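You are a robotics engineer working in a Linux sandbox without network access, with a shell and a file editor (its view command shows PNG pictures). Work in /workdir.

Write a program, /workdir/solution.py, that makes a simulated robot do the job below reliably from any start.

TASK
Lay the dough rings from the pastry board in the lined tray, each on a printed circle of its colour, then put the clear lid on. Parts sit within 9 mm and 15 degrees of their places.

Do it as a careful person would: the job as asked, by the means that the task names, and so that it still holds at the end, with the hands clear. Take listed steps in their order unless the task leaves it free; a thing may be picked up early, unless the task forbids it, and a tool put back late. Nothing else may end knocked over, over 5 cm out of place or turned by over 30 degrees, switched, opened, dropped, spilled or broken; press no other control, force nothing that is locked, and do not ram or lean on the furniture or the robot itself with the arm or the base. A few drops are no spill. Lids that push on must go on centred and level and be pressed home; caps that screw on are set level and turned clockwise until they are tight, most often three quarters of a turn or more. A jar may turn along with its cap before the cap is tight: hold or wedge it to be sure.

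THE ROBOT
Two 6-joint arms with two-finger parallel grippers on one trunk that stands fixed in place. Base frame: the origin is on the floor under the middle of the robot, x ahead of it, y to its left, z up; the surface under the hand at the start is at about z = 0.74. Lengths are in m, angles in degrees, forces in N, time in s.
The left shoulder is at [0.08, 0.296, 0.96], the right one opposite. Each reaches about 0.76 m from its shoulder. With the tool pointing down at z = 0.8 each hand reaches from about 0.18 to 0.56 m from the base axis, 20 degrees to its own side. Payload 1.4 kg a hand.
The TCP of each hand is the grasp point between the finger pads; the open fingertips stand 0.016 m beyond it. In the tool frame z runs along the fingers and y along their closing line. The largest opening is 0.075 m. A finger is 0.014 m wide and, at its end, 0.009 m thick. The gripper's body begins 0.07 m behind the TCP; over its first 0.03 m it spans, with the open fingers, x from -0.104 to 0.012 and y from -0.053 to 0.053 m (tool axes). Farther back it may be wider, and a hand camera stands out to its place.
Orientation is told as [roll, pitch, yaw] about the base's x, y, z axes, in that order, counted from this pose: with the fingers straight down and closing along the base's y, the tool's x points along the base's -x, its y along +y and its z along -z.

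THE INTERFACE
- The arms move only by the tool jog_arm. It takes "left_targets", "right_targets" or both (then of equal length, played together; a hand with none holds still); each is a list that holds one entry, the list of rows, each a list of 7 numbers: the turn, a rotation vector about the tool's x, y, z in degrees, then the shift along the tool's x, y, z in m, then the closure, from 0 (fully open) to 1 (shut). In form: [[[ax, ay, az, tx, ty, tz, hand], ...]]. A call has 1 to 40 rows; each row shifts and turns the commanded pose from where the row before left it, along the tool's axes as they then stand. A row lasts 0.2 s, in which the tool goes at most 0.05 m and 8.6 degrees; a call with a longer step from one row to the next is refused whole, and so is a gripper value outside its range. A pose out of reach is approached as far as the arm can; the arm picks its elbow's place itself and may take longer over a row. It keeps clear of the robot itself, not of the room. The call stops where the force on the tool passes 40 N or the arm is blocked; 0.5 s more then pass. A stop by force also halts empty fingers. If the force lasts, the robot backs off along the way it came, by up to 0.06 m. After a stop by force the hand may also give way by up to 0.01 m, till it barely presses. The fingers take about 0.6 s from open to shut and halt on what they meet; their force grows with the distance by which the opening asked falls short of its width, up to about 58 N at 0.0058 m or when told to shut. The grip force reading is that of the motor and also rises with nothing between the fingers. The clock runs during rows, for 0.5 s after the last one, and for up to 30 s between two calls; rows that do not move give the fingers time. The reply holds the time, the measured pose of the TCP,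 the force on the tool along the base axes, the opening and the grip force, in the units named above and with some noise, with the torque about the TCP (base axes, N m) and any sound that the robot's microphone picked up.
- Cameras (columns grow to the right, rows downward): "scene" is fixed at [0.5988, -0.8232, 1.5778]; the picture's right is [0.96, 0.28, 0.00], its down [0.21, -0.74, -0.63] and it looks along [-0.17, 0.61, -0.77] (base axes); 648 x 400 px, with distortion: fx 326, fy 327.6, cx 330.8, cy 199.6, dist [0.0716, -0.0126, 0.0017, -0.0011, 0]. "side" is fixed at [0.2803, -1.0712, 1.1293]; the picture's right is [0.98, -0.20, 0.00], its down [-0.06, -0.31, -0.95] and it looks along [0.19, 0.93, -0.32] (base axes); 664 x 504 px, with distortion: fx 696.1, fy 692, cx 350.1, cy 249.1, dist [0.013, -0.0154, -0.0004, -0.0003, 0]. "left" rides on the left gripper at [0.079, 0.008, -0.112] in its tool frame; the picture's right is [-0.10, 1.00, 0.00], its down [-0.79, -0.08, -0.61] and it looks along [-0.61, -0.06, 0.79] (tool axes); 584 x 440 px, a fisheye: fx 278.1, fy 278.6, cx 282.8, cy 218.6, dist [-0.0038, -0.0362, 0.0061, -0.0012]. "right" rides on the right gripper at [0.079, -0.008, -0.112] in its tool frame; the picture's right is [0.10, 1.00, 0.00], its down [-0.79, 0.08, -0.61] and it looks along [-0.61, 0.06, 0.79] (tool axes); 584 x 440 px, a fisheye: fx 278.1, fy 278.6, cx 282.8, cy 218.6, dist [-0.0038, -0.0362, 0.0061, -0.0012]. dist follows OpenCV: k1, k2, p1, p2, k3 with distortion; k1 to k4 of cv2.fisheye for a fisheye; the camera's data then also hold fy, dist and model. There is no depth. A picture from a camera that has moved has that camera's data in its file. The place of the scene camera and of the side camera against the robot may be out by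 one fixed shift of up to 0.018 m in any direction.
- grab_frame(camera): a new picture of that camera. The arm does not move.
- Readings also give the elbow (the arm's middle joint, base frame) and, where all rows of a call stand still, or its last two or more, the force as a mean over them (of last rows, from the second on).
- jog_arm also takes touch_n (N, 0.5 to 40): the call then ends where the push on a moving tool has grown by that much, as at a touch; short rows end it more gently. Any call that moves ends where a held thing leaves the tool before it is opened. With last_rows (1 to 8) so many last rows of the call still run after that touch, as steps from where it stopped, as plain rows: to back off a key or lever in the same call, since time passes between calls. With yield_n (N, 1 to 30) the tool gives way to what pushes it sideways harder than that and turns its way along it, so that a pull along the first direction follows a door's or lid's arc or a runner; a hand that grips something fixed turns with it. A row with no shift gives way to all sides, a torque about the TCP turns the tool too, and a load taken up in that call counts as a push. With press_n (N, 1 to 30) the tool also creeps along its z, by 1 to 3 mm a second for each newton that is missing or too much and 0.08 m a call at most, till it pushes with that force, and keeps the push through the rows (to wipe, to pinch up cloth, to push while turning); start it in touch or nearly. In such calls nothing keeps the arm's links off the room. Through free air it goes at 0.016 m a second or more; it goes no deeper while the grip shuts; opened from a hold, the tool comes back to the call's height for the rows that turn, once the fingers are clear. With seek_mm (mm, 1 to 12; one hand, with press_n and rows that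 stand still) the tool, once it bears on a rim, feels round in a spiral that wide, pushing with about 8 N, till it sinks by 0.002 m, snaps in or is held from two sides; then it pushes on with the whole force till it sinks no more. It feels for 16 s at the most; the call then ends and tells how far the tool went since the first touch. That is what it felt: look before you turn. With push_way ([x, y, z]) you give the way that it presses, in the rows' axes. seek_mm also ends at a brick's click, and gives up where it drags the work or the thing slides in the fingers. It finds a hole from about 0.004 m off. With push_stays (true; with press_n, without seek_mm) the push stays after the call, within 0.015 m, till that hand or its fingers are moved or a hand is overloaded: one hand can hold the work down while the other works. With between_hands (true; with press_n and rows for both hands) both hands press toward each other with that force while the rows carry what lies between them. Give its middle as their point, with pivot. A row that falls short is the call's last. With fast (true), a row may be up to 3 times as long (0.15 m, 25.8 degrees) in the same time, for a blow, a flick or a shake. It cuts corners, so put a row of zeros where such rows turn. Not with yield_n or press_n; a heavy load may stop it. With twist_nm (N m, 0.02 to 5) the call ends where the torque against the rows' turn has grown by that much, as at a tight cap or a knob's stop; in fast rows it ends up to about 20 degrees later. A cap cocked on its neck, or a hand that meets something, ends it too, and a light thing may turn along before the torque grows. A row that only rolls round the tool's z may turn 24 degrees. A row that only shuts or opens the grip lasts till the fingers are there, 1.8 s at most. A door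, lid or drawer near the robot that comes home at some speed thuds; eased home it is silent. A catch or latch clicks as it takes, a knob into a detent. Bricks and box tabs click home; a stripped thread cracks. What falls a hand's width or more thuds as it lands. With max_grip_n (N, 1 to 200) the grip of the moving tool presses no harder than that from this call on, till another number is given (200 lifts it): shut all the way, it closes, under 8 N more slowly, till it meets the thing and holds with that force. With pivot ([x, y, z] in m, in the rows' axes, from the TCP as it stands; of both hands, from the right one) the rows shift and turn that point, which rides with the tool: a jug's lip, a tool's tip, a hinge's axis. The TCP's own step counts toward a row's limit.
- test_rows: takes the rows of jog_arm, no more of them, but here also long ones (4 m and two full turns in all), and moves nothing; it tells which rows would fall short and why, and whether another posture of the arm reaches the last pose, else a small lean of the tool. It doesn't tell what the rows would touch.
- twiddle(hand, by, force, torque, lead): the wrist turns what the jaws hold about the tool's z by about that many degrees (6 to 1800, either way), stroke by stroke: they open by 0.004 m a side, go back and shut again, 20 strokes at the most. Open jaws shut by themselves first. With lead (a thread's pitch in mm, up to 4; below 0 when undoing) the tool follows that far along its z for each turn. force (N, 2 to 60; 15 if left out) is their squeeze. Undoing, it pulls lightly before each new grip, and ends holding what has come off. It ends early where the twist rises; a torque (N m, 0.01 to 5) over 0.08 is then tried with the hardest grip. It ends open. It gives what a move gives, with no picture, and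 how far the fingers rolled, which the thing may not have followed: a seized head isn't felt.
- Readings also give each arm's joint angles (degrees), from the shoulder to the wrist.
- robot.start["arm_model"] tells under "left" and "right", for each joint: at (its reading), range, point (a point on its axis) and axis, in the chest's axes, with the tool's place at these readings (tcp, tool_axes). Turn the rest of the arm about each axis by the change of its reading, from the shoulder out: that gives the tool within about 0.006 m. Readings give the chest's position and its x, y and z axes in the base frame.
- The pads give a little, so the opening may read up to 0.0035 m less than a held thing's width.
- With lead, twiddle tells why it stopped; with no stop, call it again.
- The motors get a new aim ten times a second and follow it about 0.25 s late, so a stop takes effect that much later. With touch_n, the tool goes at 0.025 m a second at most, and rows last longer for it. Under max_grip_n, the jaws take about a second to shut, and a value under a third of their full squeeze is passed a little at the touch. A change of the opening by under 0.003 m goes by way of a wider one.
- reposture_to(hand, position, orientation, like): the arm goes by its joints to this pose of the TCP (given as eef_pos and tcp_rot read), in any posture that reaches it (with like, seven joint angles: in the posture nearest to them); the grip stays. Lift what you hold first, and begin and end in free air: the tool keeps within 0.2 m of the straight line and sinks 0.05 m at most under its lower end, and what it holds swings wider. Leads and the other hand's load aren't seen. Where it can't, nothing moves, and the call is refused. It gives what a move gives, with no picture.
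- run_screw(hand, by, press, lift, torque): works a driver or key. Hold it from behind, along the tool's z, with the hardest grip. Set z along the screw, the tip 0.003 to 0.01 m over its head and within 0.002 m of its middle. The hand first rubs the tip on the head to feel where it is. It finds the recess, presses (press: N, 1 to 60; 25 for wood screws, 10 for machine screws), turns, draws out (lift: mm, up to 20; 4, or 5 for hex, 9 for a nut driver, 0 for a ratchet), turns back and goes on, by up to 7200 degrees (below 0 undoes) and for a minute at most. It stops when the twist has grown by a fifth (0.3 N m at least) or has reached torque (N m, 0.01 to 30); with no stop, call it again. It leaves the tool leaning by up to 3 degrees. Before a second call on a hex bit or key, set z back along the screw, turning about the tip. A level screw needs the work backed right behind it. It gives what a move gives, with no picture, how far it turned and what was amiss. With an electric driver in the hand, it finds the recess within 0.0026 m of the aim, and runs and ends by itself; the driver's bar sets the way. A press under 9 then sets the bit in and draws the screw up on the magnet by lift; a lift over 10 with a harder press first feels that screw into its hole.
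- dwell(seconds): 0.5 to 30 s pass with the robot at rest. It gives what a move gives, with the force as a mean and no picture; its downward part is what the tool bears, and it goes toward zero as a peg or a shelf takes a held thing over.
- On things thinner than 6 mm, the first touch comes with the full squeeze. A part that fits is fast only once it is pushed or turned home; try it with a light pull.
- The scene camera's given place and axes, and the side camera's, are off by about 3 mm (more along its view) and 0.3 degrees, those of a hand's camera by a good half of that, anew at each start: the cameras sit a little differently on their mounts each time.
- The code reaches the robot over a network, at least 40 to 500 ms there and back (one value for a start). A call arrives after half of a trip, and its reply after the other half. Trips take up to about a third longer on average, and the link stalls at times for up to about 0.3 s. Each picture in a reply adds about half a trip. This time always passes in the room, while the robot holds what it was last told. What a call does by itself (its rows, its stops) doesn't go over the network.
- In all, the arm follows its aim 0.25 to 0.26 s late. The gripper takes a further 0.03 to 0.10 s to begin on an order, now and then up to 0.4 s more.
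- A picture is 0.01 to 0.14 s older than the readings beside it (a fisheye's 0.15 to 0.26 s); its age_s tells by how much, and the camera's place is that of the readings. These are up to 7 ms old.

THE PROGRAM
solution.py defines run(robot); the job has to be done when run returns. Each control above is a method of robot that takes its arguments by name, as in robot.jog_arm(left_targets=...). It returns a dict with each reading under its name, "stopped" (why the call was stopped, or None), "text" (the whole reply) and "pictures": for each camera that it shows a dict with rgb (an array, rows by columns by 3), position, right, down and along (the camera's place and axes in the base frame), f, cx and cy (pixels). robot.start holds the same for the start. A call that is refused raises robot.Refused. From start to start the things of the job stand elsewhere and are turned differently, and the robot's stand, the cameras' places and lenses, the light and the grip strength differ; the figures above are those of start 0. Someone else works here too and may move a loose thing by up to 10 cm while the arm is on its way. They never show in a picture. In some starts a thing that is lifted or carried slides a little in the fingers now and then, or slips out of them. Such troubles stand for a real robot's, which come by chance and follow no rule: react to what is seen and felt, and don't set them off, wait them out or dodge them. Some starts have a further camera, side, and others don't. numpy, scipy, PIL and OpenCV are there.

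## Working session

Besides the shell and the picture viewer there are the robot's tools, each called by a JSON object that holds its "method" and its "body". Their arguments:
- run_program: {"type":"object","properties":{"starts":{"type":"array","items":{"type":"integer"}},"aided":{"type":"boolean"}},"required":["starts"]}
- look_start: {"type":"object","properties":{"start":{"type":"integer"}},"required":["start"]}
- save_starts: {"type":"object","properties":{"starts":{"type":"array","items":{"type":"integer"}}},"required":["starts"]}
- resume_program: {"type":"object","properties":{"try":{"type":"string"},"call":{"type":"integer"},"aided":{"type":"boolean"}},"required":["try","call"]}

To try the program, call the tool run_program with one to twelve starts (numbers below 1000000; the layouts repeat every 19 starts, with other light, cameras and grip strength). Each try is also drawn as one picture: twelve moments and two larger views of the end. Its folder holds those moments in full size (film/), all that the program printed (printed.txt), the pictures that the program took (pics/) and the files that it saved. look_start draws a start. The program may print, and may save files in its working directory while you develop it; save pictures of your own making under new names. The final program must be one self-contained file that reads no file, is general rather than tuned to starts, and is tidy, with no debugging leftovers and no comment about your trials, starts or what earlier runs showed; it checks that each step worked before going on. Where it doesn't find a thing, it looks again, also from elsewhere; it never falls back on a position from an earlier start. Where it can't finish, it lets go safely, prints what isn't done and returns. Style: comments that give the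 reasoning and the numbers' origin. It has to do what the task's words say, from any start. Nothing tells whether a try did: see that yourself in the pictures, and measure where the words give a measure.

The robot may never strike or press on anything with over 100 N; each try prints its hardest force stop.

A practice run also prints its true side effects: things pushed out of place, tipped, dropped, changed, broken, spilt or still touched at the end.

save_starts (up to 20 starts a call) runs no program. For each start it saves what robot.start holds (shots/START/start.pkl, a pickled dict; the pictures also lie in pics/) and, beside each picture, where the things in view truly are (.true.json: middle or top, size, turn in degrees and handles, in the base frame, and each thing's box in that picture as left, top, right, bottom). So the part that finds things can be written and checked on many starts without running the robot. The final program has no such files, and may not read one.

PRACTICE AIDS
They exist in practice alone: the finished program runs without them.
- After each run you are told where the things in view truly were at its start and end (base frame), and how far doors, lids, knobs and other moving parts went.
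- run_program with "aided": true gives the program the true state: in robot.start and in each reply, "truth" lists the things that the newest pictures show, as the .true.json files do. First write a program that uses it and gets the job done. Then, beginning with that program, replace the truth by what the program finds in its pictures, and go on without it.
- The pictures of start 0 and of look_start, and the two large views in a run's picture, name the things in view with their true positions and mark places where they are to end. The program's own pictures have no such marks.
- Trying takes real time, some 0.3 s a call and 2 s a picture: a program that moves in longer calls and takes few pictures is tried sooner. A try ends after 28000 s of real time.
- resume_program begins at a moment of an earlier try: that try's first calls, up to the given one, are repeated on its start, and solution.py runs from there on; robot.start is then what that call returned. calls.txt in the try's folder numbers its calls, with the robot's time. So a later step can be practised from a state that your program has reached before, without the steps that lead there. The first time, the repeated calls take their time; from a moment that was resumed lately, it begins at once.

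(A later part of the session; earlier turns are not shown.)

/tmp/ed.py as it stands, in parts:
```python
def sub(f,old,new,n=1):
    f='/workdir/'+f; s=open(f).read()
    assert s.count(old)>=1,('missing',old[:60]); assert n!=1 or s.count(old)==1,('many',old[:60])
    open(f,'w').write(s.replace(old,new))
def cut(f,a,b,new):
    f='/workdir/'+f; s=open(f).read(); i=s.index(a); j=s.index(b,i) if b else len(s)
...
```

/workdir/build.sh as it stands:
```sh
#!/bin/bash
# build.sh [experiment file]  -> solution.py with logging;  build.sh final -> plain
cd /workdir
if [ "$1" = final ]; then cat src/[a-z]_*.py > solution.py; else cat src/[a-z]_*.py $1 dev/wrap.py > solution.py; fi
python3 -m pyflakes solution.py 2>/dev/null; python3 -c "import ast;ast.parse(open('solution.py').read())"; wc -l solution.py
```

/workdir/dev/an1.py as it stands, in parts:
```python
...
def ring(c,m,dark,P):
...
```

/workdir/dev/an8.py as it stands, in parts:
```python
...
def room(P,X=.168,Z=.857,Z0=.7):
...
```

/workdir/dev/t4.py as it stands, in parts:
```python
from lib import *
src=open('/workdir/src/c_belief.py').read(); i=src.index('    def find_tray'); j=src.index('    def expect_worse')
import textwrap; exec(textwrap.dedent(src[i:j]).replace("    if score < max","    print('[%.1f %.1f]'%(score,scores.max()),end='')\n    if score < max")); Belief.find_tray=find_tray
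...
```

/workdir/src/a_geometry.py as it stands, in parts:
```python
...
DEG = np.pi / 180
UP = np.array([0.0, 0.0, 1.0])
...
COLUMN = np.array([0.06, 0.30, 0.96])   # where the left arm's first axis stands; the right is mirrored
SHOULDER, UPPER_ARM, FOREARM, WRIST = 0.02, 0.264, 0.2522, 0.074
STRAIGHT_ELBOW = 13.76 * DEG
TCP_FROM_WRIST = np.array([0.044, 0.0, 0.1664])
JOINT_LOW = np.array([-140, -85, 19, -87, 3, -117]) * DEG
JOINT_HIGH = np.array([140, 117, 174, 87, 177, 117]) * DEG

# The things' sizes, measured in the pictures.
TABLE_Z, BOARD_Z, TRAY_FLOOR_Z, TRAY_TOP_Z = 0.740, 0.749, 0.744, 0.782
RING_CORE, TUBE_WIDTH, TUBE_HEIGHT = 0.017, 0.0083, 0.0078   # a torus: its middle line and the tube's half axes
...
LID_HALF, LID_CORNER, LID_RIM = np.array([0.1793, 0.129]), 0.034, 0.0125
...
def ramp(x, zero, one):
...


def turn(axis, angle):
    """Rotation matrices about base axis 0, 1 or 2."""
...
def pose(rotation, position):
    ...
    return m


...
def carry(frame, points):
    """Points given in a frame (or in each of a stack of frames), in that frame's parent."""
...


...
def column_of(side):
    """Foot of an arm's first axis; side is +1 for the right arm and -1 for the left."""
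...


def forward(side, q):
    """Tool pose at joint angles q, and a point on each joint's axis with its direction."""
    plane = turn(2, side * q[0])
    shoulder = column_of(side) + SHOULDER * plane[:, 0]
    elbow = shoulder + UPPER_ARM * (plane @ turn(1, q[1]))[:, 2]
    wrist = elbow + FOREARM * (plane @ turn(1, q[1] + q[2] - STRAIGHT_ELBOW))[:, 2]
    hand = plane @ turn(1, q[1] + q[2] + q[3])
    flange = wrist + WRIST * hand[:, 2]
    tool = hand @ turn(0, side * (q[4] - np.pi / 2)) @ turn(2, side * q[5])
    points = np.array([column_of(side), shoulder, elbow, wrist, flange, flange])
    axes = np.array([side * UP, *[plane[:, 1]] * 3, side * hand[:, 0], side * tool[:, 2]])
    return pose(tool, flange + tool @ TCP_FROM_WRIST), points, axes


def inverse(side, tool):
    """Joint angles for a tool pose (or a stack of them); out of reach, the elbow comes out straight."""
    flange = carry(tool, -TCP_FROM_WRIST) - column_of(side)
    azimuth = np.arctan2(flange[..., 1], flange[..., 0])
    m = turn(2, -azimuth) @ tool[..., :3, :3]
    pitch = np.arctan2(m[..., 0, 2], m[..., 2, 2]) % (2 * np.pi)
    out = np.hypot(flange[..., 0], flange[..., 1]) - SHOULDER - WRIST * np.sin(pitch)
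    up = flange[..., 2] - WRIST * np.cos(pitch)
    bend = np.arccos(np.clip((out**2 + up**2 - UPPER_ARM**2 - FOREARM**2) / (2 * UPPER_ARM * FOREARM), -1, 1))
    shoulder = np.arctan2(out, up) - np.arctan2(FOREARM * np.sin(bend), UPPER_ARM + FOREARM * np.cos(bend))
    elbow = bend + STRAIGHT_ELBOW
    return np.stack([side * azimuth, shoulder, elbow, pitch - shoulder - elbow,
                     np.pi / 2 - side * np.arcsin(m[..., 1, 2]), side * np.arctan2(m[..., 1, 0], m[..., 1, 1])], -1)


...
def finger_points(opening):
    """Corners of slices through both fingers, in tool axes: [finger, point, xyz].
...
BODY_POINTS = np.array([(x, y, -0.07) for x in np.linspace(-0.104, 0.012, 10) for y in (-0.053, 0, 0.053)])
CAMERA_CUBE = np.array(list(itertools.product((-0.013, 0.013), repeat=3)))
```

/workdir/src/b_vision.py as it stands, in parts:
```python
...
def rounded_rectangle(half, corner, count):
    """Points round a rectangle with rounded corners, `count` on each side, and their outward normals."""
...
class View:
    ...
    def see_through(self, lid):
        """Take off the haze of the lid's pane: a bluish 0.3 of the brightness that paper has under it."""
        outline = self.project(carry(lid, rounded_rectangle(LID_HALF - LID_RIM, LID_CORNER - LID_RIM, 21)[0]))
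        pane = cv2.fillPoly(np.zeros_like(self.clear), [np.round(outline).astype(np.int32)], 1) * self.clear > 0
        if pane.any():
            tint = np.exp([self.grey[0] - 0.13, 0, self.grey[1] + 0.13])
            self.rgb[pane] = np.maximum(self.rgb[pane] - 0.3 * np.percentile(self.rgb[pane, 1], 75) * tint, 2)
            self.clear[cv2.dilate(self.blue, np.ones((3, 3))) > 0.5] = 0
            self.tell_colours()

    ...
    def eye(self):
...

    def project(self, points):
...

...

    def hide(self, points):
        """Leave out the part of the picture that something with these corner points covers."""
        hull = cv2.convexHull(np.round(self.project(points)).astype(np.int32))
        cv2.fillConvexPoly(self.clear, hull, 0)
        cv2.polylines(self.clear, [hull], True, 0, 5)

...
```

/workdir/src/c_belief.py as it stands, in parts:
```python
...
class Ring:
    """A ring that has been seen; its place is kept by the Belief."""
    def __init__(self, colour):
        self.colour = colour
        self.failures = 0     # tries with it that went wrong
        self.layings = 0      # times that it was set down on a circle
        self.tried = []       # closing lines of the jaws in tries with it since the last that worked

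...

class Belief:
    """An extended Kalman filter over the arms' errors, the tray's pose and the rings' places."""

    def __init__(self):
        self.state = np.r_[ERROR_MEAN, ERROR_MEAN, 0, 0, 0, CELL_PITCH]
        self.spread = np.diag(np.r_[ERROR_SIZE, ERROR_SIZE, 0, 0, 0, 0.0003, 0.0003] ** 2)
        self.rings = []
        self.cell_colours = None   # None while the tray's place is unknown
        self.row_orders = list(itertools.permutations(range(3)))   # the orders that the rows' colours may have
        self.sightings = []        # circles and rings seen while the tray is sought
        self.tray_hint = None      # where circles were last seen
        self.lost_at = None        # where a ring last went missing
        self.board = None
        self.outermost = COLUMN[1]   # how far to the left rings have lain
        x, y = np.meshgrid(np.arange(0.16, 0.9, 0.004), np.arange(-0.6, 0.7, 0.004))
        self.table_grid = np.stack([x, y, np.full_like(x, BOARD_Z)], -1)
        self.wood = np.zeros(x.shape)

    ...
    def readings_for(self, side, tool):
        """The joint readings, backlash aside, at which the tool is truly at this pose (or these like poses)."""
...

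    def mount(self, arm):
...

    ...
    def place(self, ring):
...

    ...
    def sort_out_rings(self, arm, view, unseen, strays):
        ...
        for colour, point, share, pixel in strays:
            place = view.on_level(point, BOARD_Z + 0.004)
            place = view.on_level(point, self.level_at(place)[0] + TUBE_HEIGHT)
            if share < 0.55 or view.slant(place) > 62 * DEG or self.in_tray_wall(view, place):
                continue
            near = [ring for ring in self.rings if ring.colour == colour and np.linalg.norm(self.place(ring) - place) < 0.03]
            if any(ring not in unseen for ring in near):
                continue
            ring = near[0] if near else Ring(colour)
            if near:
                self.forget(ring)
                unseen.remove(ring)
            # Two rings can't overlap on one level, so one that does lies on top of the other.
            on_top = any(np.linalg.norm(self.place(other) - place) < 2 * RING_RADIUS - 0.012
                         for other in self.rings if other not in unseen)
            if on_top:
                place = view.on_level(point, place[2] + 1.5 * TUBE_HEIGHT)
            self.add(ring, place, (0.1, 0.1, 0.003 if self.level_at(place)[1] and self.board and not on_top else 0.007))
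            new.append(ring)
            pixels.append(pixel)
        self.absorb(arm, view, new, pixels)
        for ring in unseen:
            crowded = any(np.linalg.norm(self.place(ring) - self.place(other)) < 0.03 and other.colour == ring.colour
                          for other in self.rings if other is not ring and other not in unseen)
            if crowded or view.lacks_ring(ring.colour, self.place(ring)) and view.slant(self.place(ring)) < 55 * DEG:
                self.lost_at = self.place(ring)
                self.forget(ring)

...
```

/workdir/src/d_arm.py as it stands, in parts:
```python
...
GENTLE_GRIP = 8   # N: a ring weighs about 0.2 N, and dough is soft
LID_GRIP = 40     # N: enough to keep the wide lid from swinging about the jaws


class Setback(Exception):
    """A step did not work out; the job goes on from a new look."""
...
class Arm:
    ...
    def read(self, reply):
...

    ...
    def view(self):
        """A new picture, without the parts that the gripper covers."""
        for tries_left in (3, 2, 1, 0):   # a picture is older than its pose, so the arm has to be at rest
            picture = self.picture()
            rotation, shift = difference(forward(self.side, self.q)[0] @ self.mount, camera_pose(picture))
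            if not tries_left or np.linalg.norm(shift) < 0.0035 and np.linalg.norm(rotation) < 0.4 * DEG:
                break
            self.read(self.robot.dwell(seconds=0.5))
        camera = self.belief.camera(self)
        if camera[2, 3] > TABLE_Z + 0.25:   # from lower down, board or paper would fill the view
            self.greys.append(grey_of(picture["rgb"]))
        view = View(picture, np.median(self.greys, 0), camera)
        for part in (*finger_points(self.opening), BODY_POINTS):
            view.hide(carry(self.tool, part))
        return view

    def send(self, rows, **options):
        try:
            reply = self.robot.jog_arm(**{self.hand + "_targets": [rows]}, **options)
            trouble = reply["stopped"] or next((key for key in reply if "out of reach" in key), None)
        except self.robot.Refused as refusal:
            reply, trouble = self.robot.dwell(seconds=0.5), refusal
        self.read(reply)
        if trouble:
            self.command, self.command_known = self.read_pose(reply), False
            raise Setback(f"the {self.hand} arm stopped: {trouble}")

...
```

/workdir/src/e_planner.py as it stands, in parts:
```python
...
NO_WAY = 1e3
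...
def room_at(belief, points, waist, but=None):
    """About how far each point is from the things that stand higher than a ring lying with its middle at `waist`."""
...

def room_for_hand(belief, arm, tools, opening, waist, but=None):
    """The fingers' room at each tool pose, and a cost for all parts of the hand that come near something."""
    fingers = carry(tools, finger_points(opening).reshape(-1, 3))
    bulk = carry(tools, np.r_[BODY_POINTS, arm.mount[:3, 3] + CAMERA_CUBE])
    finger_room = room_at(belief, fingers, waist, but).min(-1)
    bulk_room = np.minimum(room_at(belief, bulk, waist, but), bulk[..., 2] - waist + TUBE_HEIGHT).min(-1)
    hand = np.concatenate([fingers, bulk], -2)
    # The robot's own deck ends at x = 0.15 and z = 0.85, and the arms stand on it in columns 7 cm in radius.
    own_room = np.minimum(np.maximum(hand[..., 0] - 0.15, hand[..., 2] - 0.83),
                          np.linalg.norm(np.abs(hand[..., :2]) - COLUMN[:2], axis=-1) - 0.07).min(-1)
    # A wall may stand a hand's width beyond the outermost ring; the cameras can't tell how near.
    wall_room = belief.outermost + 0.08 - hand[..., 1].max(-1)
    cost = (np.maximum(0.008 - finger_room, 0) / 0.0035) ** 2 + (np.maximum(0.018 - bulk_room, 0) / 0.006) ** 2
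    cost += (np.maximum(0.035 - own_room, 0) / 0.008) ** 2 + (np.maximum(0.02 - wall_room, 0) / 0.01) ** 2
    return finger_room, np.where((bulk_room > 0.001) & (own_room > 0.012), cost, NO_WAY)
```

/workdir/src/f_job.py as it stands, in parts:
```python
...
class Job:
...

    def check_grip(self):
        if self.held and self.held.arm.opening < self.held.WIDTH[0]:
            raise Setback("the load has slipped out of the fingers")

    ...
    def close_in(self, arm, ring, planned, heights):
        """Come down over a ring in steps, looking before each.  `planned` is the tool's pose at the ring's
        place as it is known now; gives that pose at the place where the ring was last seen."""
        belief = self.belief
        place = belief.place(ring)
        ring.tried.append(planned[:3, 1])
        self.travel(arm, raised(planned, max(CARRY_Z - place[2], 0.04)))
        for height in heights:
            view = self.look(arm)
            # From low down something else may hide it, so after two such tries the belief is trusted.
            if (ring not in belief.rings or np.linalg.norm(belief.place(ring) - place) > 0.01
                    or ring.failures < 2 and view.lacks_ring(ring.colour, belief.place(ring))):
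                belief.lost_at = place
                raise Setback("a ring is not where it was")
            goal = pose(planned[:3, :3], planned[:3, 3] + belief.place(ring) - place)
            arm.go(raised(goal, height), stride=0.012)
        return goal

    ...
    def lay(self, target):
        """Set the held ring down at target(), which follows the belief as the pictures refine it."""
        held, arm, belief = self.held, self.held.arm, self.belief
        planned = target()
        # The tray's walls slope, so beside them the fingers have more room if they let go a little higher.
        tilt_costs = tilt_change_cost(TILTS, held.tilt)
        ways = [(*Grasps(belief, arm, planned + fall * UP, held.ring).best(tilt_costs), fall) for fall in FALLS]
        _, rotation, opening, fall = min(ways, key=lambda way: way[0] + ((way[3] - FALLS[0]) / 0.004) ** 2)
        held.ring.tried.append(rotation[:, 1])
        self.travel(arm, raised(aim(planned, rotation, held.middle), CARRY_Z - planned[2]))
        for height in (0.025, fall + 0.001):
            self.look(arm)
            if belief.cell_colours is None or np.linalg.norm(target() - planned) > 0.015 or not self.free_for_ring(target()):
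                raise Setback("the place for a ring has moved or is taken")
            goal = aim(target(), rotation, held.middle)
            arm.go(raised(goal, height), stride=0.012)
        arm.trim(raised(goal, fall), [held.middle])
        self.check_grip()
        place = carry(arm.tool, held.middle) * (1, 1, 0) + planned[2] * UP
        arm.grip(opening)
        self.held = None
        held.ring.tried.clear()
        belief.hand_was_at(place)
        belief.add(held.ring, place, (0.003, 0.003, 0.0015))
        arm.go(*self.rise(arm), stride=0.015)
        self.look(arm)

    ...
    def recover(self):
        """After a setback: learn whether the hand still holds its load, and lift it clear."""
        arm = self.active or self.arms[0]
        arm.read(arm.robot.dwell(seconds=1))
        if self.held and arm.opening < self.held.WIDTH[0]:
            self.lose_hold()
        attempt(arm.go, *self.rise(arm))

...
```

```bash
cd /workdir && python3 - <<'EOF'
exec(open('/tmp/ed.py').read())
A,B,C,D,E,F=['src/'+n for n in ('a_geometry.py','b_vision.py','c_belief.py','d_arm.py','e_planner.py','f_job.py')]
cut(A,'def forward(side, q):','def inverse(side, tool):','''def forward(side, q):
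    """Tool pose at joint angles q (or a stack of them), and a point on each joint's axis with its direction."""
    q = np.moveaxis(q, -1, 0)
    plane = turn(2, side * q[0])
    shoulder = column_of(side) + SHOULDER * plane[..., 0]
    elbow = shoulder + UPPER_ARM * (plane @ turn(1, q[1]))[..., 2]
    wrist = elbow + FOREARM * (plane @ turn(1, q[1] + q[2] - STRAIGHT_ELBOW))[..., 2]
    hand = plane @ turn(1, q[1] + q[2] + q[3])
    flange = wrist + WRIST * hand[..., 2]
    tool = hand @ turn(0, side * (q[4] - np.pi / 2)) @ turn(2, side * q[5])
    points = np.array(np.broadcast_arrays(column_of(side), shoulder, elbow, wrist, flange, flange))
    axes = np.array(np.broadcast_arrays(side * UP, *[plane[..., 1]] * 3, side * hand[..., 0], side * tool[..., 2]))
    return pose(tool, flange + tool @ TCP_FROM_WRIST), points, axes


''')
sub(A,'''JOINT_HIGH = np.array([140, 117, 174, 87, 177, 117]) * DEG
''','''JOINT_HIGH = np.array([140, 117, 174, 87, 177, 117]) * DEG
# The arms stand in columns on a deck, whose front edge and top are measured in the pictures.
DECK_X, DECK_Z, COLUMN_RADIUS = 0.168, 0.857, 0.07
''')
sub(B,'''        outline = self.project(carry(lid, rounded_rectangle(LID_HALF - LID_RIM, LID_CORNER - LID_RIM, 21)[0]))
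        pane = cv2.fillPoly(np.zeros_like(self.clear), [np.round(outline).astype(np.int32)], 1) * self.clear > 0
''','''        pane = self.area(carry(lid, rounded_rectangle(LID_HALF - LID_RIM, LID_CORNER - LID_RIM, 21)[0])) & (self.clear > 0)
''')
sub(B,'''    def hide(self, points):''','''    def area(self, outline):
        """The pixels inside an outline, whose points lie close enough to follow the fisheye's bending."""
        return cv2.fillPoly(np.zeros_like(self.clear), [np.round(self.project(outline)).astype(np.int32)], 1) > 0

    def hide(self, points):''')
sub(D,'''"""A new picture, without the parts that the gripper covers."""''','''"""A new picture, without the parts that the gripper or the robot's deck covers."""''')
sub(D,'''            view.hide(carry(self.tool, part))
''','''            view.hide(carry(self.tool, part))
        if view.eye[0] < DECK_X + 0.005:
            view.clear[view.area(DECK_TOP)] = 0
''')
sub(D,'''LID_GRIP = 40     # N: enough to keep the wide lid from swinging about the jaws
''','''LID_GRIP = 40     # N: enough to keep the wide lid from swinging about the jaws
# The outline of the deck's top, with 4 mm to spare for the error of the camera's place.
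DECK_TOP = rounded_rectangle(np.array([0.15, 0.45]), 0.001, 150)[0] + (DECK_X - 0.15 + 0.004, 0, DECK_Z)
''')
sub(D,'''            trouble = reply["stopped"] or next((key for key in reply if "out of reach" in key), None)
''','''            short = [key for key in reply if "out of reach" in key and np.array(rows)[:, :6].any()]
            trouble = reply["stopped"] or "".join(short)
''')
cut(C,"        self.tried = []       # closing lines","\n\nclass Belief",'''        self.tried = []       # the tool's axes in tries with it since the last that worked

    def grudge(self, rotations):
        """A cost for holding the hand within 30 degrees of a way that has just failed."""
        cosines = [((rotations[..., :3, :3] * way).sum((-2, -1)) - 1) / 2 for way in self.tried]
        return sum(3 * ramp(cosine, np.cos(30 * DEG), 1) for cosine in cosines)
''')
sub(F,"ring.tried.append(planned[:3, 1])","ring.tried.append(planned[:3, :3])")
sub(F,"held.ring.tried.append(rotation[:, 1])","held.ring.tried.append(rotation)")
sub(C,'''        self.lost_at = None        # where a ring last went missing
''','''        self.lost_at = None        # where a ring last went missing
        self.missing = {}          # by colour, the last ring to go missing; it keeps its record when it turns up
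''')
sub(C,"ring = near[0] if near else Ring(colour)","ring = near[0] if near else self.missing.pop(colour, Ring(colour))")
sub(C,'''                self.lost_at = self.place(ring)
''','''                self.lost_at, self.missing[ring.colour] = self.place(ring), ring
''')
sub(F,'''    def check_grip(self):
        if self.held and self.held.arm.opening < self.held.WIDTH[0]:
            raise''','''    def load_is_gone(self):
        return self.held and not self.held.WIDTH[0] < self.held.arm.opening < self.held.WIDTH[1]

    def check_grip(self):
        if self.load_is_gone():
            raise''')
sub(F,"        if self.held and arm.opening < self.held.WIDTH[0]:\n","        if self.load_is_gone():\n")
cut(E,'def room_for_hand(',None,'''def room_from_robot(points):
    """How far the nearest of each set of points is from the robot's own deck and the arms' columns."""
    beyond = np.stack([points[..., 0] - DECK_X, points[..., 2] - DECK_Z], -1)
    deck = np.linalg.norm(np.maximum(beyond, 0), axis=-1) + np.minimum(beyond.max(-1), 0)
    return np.minimum(deck, np.linalg.norm(np.abs(points[..., :2]) - COLUMN[:2], axis=-1) - COLUMN_RADIUS).min(-1)


def room_for_hand(belief, arm, tools, opening, waist, but=None):
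    """The fingers' room at each tool pose, and a cost for all parts of the hand that come near something."""
    parts = finger_points(opening).reshape(-1, 3), np.r_[BODY_POINTS, arm.mount[:3, 3] + CAMERA_CUBE]
    fingers, bulk = (carry(tools, part) for part in parts)
    finger_room = room_at(belief, fingers, waist, but).min(-1)
    bulk_room = np.minimum(room_at(belief, bulk, waist, but), bulk[..., 2] - waist + TUBE_HEIGHT).min(-1)
    hand = np.concatenate([fingers, bulk], -2)
    own_room = room_from_robot(hand)
    # The robot keeps clear of itself by its readings, which can be 2 cm from the truth, so both need room.
    as_read = forward(arm.side, belief.readings_for(arm.side, tools))[0]
    read_room = room_from_robot(carry(as_read, np.concatenate(parts)))
    # A wall may stand a hand's width beyond the outermost ring; the cameras can't tell how near.
    wall_room = belief.outermost + 0.08 - hand[..., 1].max(-1)
    cost = sum((np.maximum(wanted - room, 0) / scale) ** 2 for room, wanted, scale in (
        (finger_room, 0.008, 0.0035), (bulk_room, 0.018, 0.006), (own_room, 0.022, 0.008), (read_room, 0.022, 0.008),
        (wall_room, 0.02, 0.01)))
    return finger_room, np.where((bulk_room > 0.001) & (own_room > 0.002) & (read_room > -0.015), cost, NO_WAY)
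''')
EOF
cd dev && (OMP_NUM_THREADS=1 python3 paper.py 4 17 14 15 > /tmp/p1.txt & OMP_NUM_THREADS=1 python3 paper.py 4 16 10 18 > /tmp/p2.txt; wait; cat /tmp/p1.txt /tmp/p2.txt | cut -c1-200)
```

```text
17 LLLLLLLLRLLLRLRLRLL left [] board [0.33 0.17]
      r [381. 129.] 0.3(59, 24) q3 69 -> 4 [ 508. -236.] 4.9(44, 24) 0.006
      r [453. 129.] 0.5(48, 30) q3 59 -> 14 [ 496. -108.] 4.8(48, 30) 0.006
      r [335.  80.] 0.3(48, 6) q3 63 -> 10 [ 262. -128.] 4.6(46, 6) 0.006
      r [189. 116.] 7.5(1, -12) q3 70 -> 0 [ 274. -256.] 4.4(48, -12) 0.009
14 LLLLLLLLLLLRLRLDRLL left [] board [0.38 0.1 ]
      r [359.   7.] 0.1(46, 18) q3 100 -> 14 [ 559. -130.] 4.5(43, 18) 0.006
      r [287.   7.] 0.4(66, 24) q3 121 -> 4 [ 562. -258.] 4.6(41, 24) 0.006
      r [431. 223.] 1.7(67, 43) q3 53 -> 2 [ 444. -260.] 4.2(-48, 43) 0.003
      Dl [705.  49.]->[604.  88.] 2.0 [-21. 132. -90.] [-21. 140. -90.] op 0.02 q3 50 20s
      r [335.  10.] 0.2(48, 24) q3 113 -> 0 [ 327. -262.] 4.3(44, 24) 0.006
      r [229. 126.] 3.5(2, -12) q3 54 -> 10 [ 324. -134.] 6.9(-40, -12) 0.006
15 LLLLLLLLLRLLRLRLLDL left [] board [0.38 0.09]
      r [359.   7.] 0.1(46, 18) q3 100 -> 14 [ 547. -136.] 4.6(43, 18) 0.006
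      r [359. 151.] 0.7(74, 24) q3 65 -> 4 [ 552. -264.] 5.1(-38, 24) 0.006
      l [675. 156.] 1.3(-13, 40) q3 54 -> 10 [ 312. -144.] 7.1(-42, 37) 0.006
      Dl [679. -57.]->[559.  12.] 2.5 [-30. 124. -90.] [-30. 140. -90.] op 0.02 q3 49 12s
      r [559.  12.] 0.7(14, 30) q3 52 -> 0 [ 317. -272.] 4.3(42, 30) 0.006
16 LLLLLLRLLLLLRLDLRLRL left [] board [0.39 0.15]
      r [431.  79.] 0.1(46, 18) q3 58 -> 4 [ 537. -259.] 4.4(41, 18) 0.006
      r [345. -15.] 0.3(51, 24) q3 116 -> 14 [ 537. -131.] 5.0(-40, 24) 0.006
      r [227. -21.] 1.4(29, -12) q3 95 -> 2 [ 420. -259.] 5.3(42, -12) 0.006
      Dr [658. -35.]->[623. -50.] 1.8 [ 24. 138. -90.] [  4. 140. -90.] op 0.05 q3 55 10s
      r [370.  45.] 0.1(48, 18) q3 88 -> 10 [ 303. -131.] 4.4(41, 18) 0.006
      r [370.  45.] 0.2(48, 24) q3 97 -> 0 [ 303. -259.] 4.6(40, 24) 0.006
10 LLLLLLLLLLLLLLL left [] board [0.32 0.15]
      r [309.  57.] 0.5(67, 24) q3 106 -> 14 [494. -90.] 4.7(38, 24) 0.006
      r [381. 129.] 0.2(59, 18) q3 55 -> 4 [ 489. -218.] 5.0(41, 18) 0.006
      l [238. 201.] 0.6(-47, -6) q3 135 -> 5 [ 257. -146.] 5.1(6, -6) 0.003
      l [204. 297.] 3.8(-25, -12) q3 144 -> 10 [259. -82.] 9.0(-44, -6) 0.006
      l [642. -35.] 5.4(-30, 46) q3 40 -> 0 [ 254. -210.] 7.6(-135, 43) 0.009
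18 LLLLLLLLLLLRLLRLRL left [] board [0.39 0.1 ]
      r [431.  79.] 0.1(46, 18) q3 58 -> 4 [ 553. -258.] 4.4(41, 18) 0.006
      r [503.  79.] 0.5(41, 30) q3 58 -> 10 [ 319. -130.] 4.7(39, 30) 0.006
      r [335.  10.] 0.2(48, 24) q3 113 -> 0 [ 319. -258.] 4.8(39, 24) 0.006
```

```bash
cd /workdir && ./build.sh
```

```text
1861 solution.py
```

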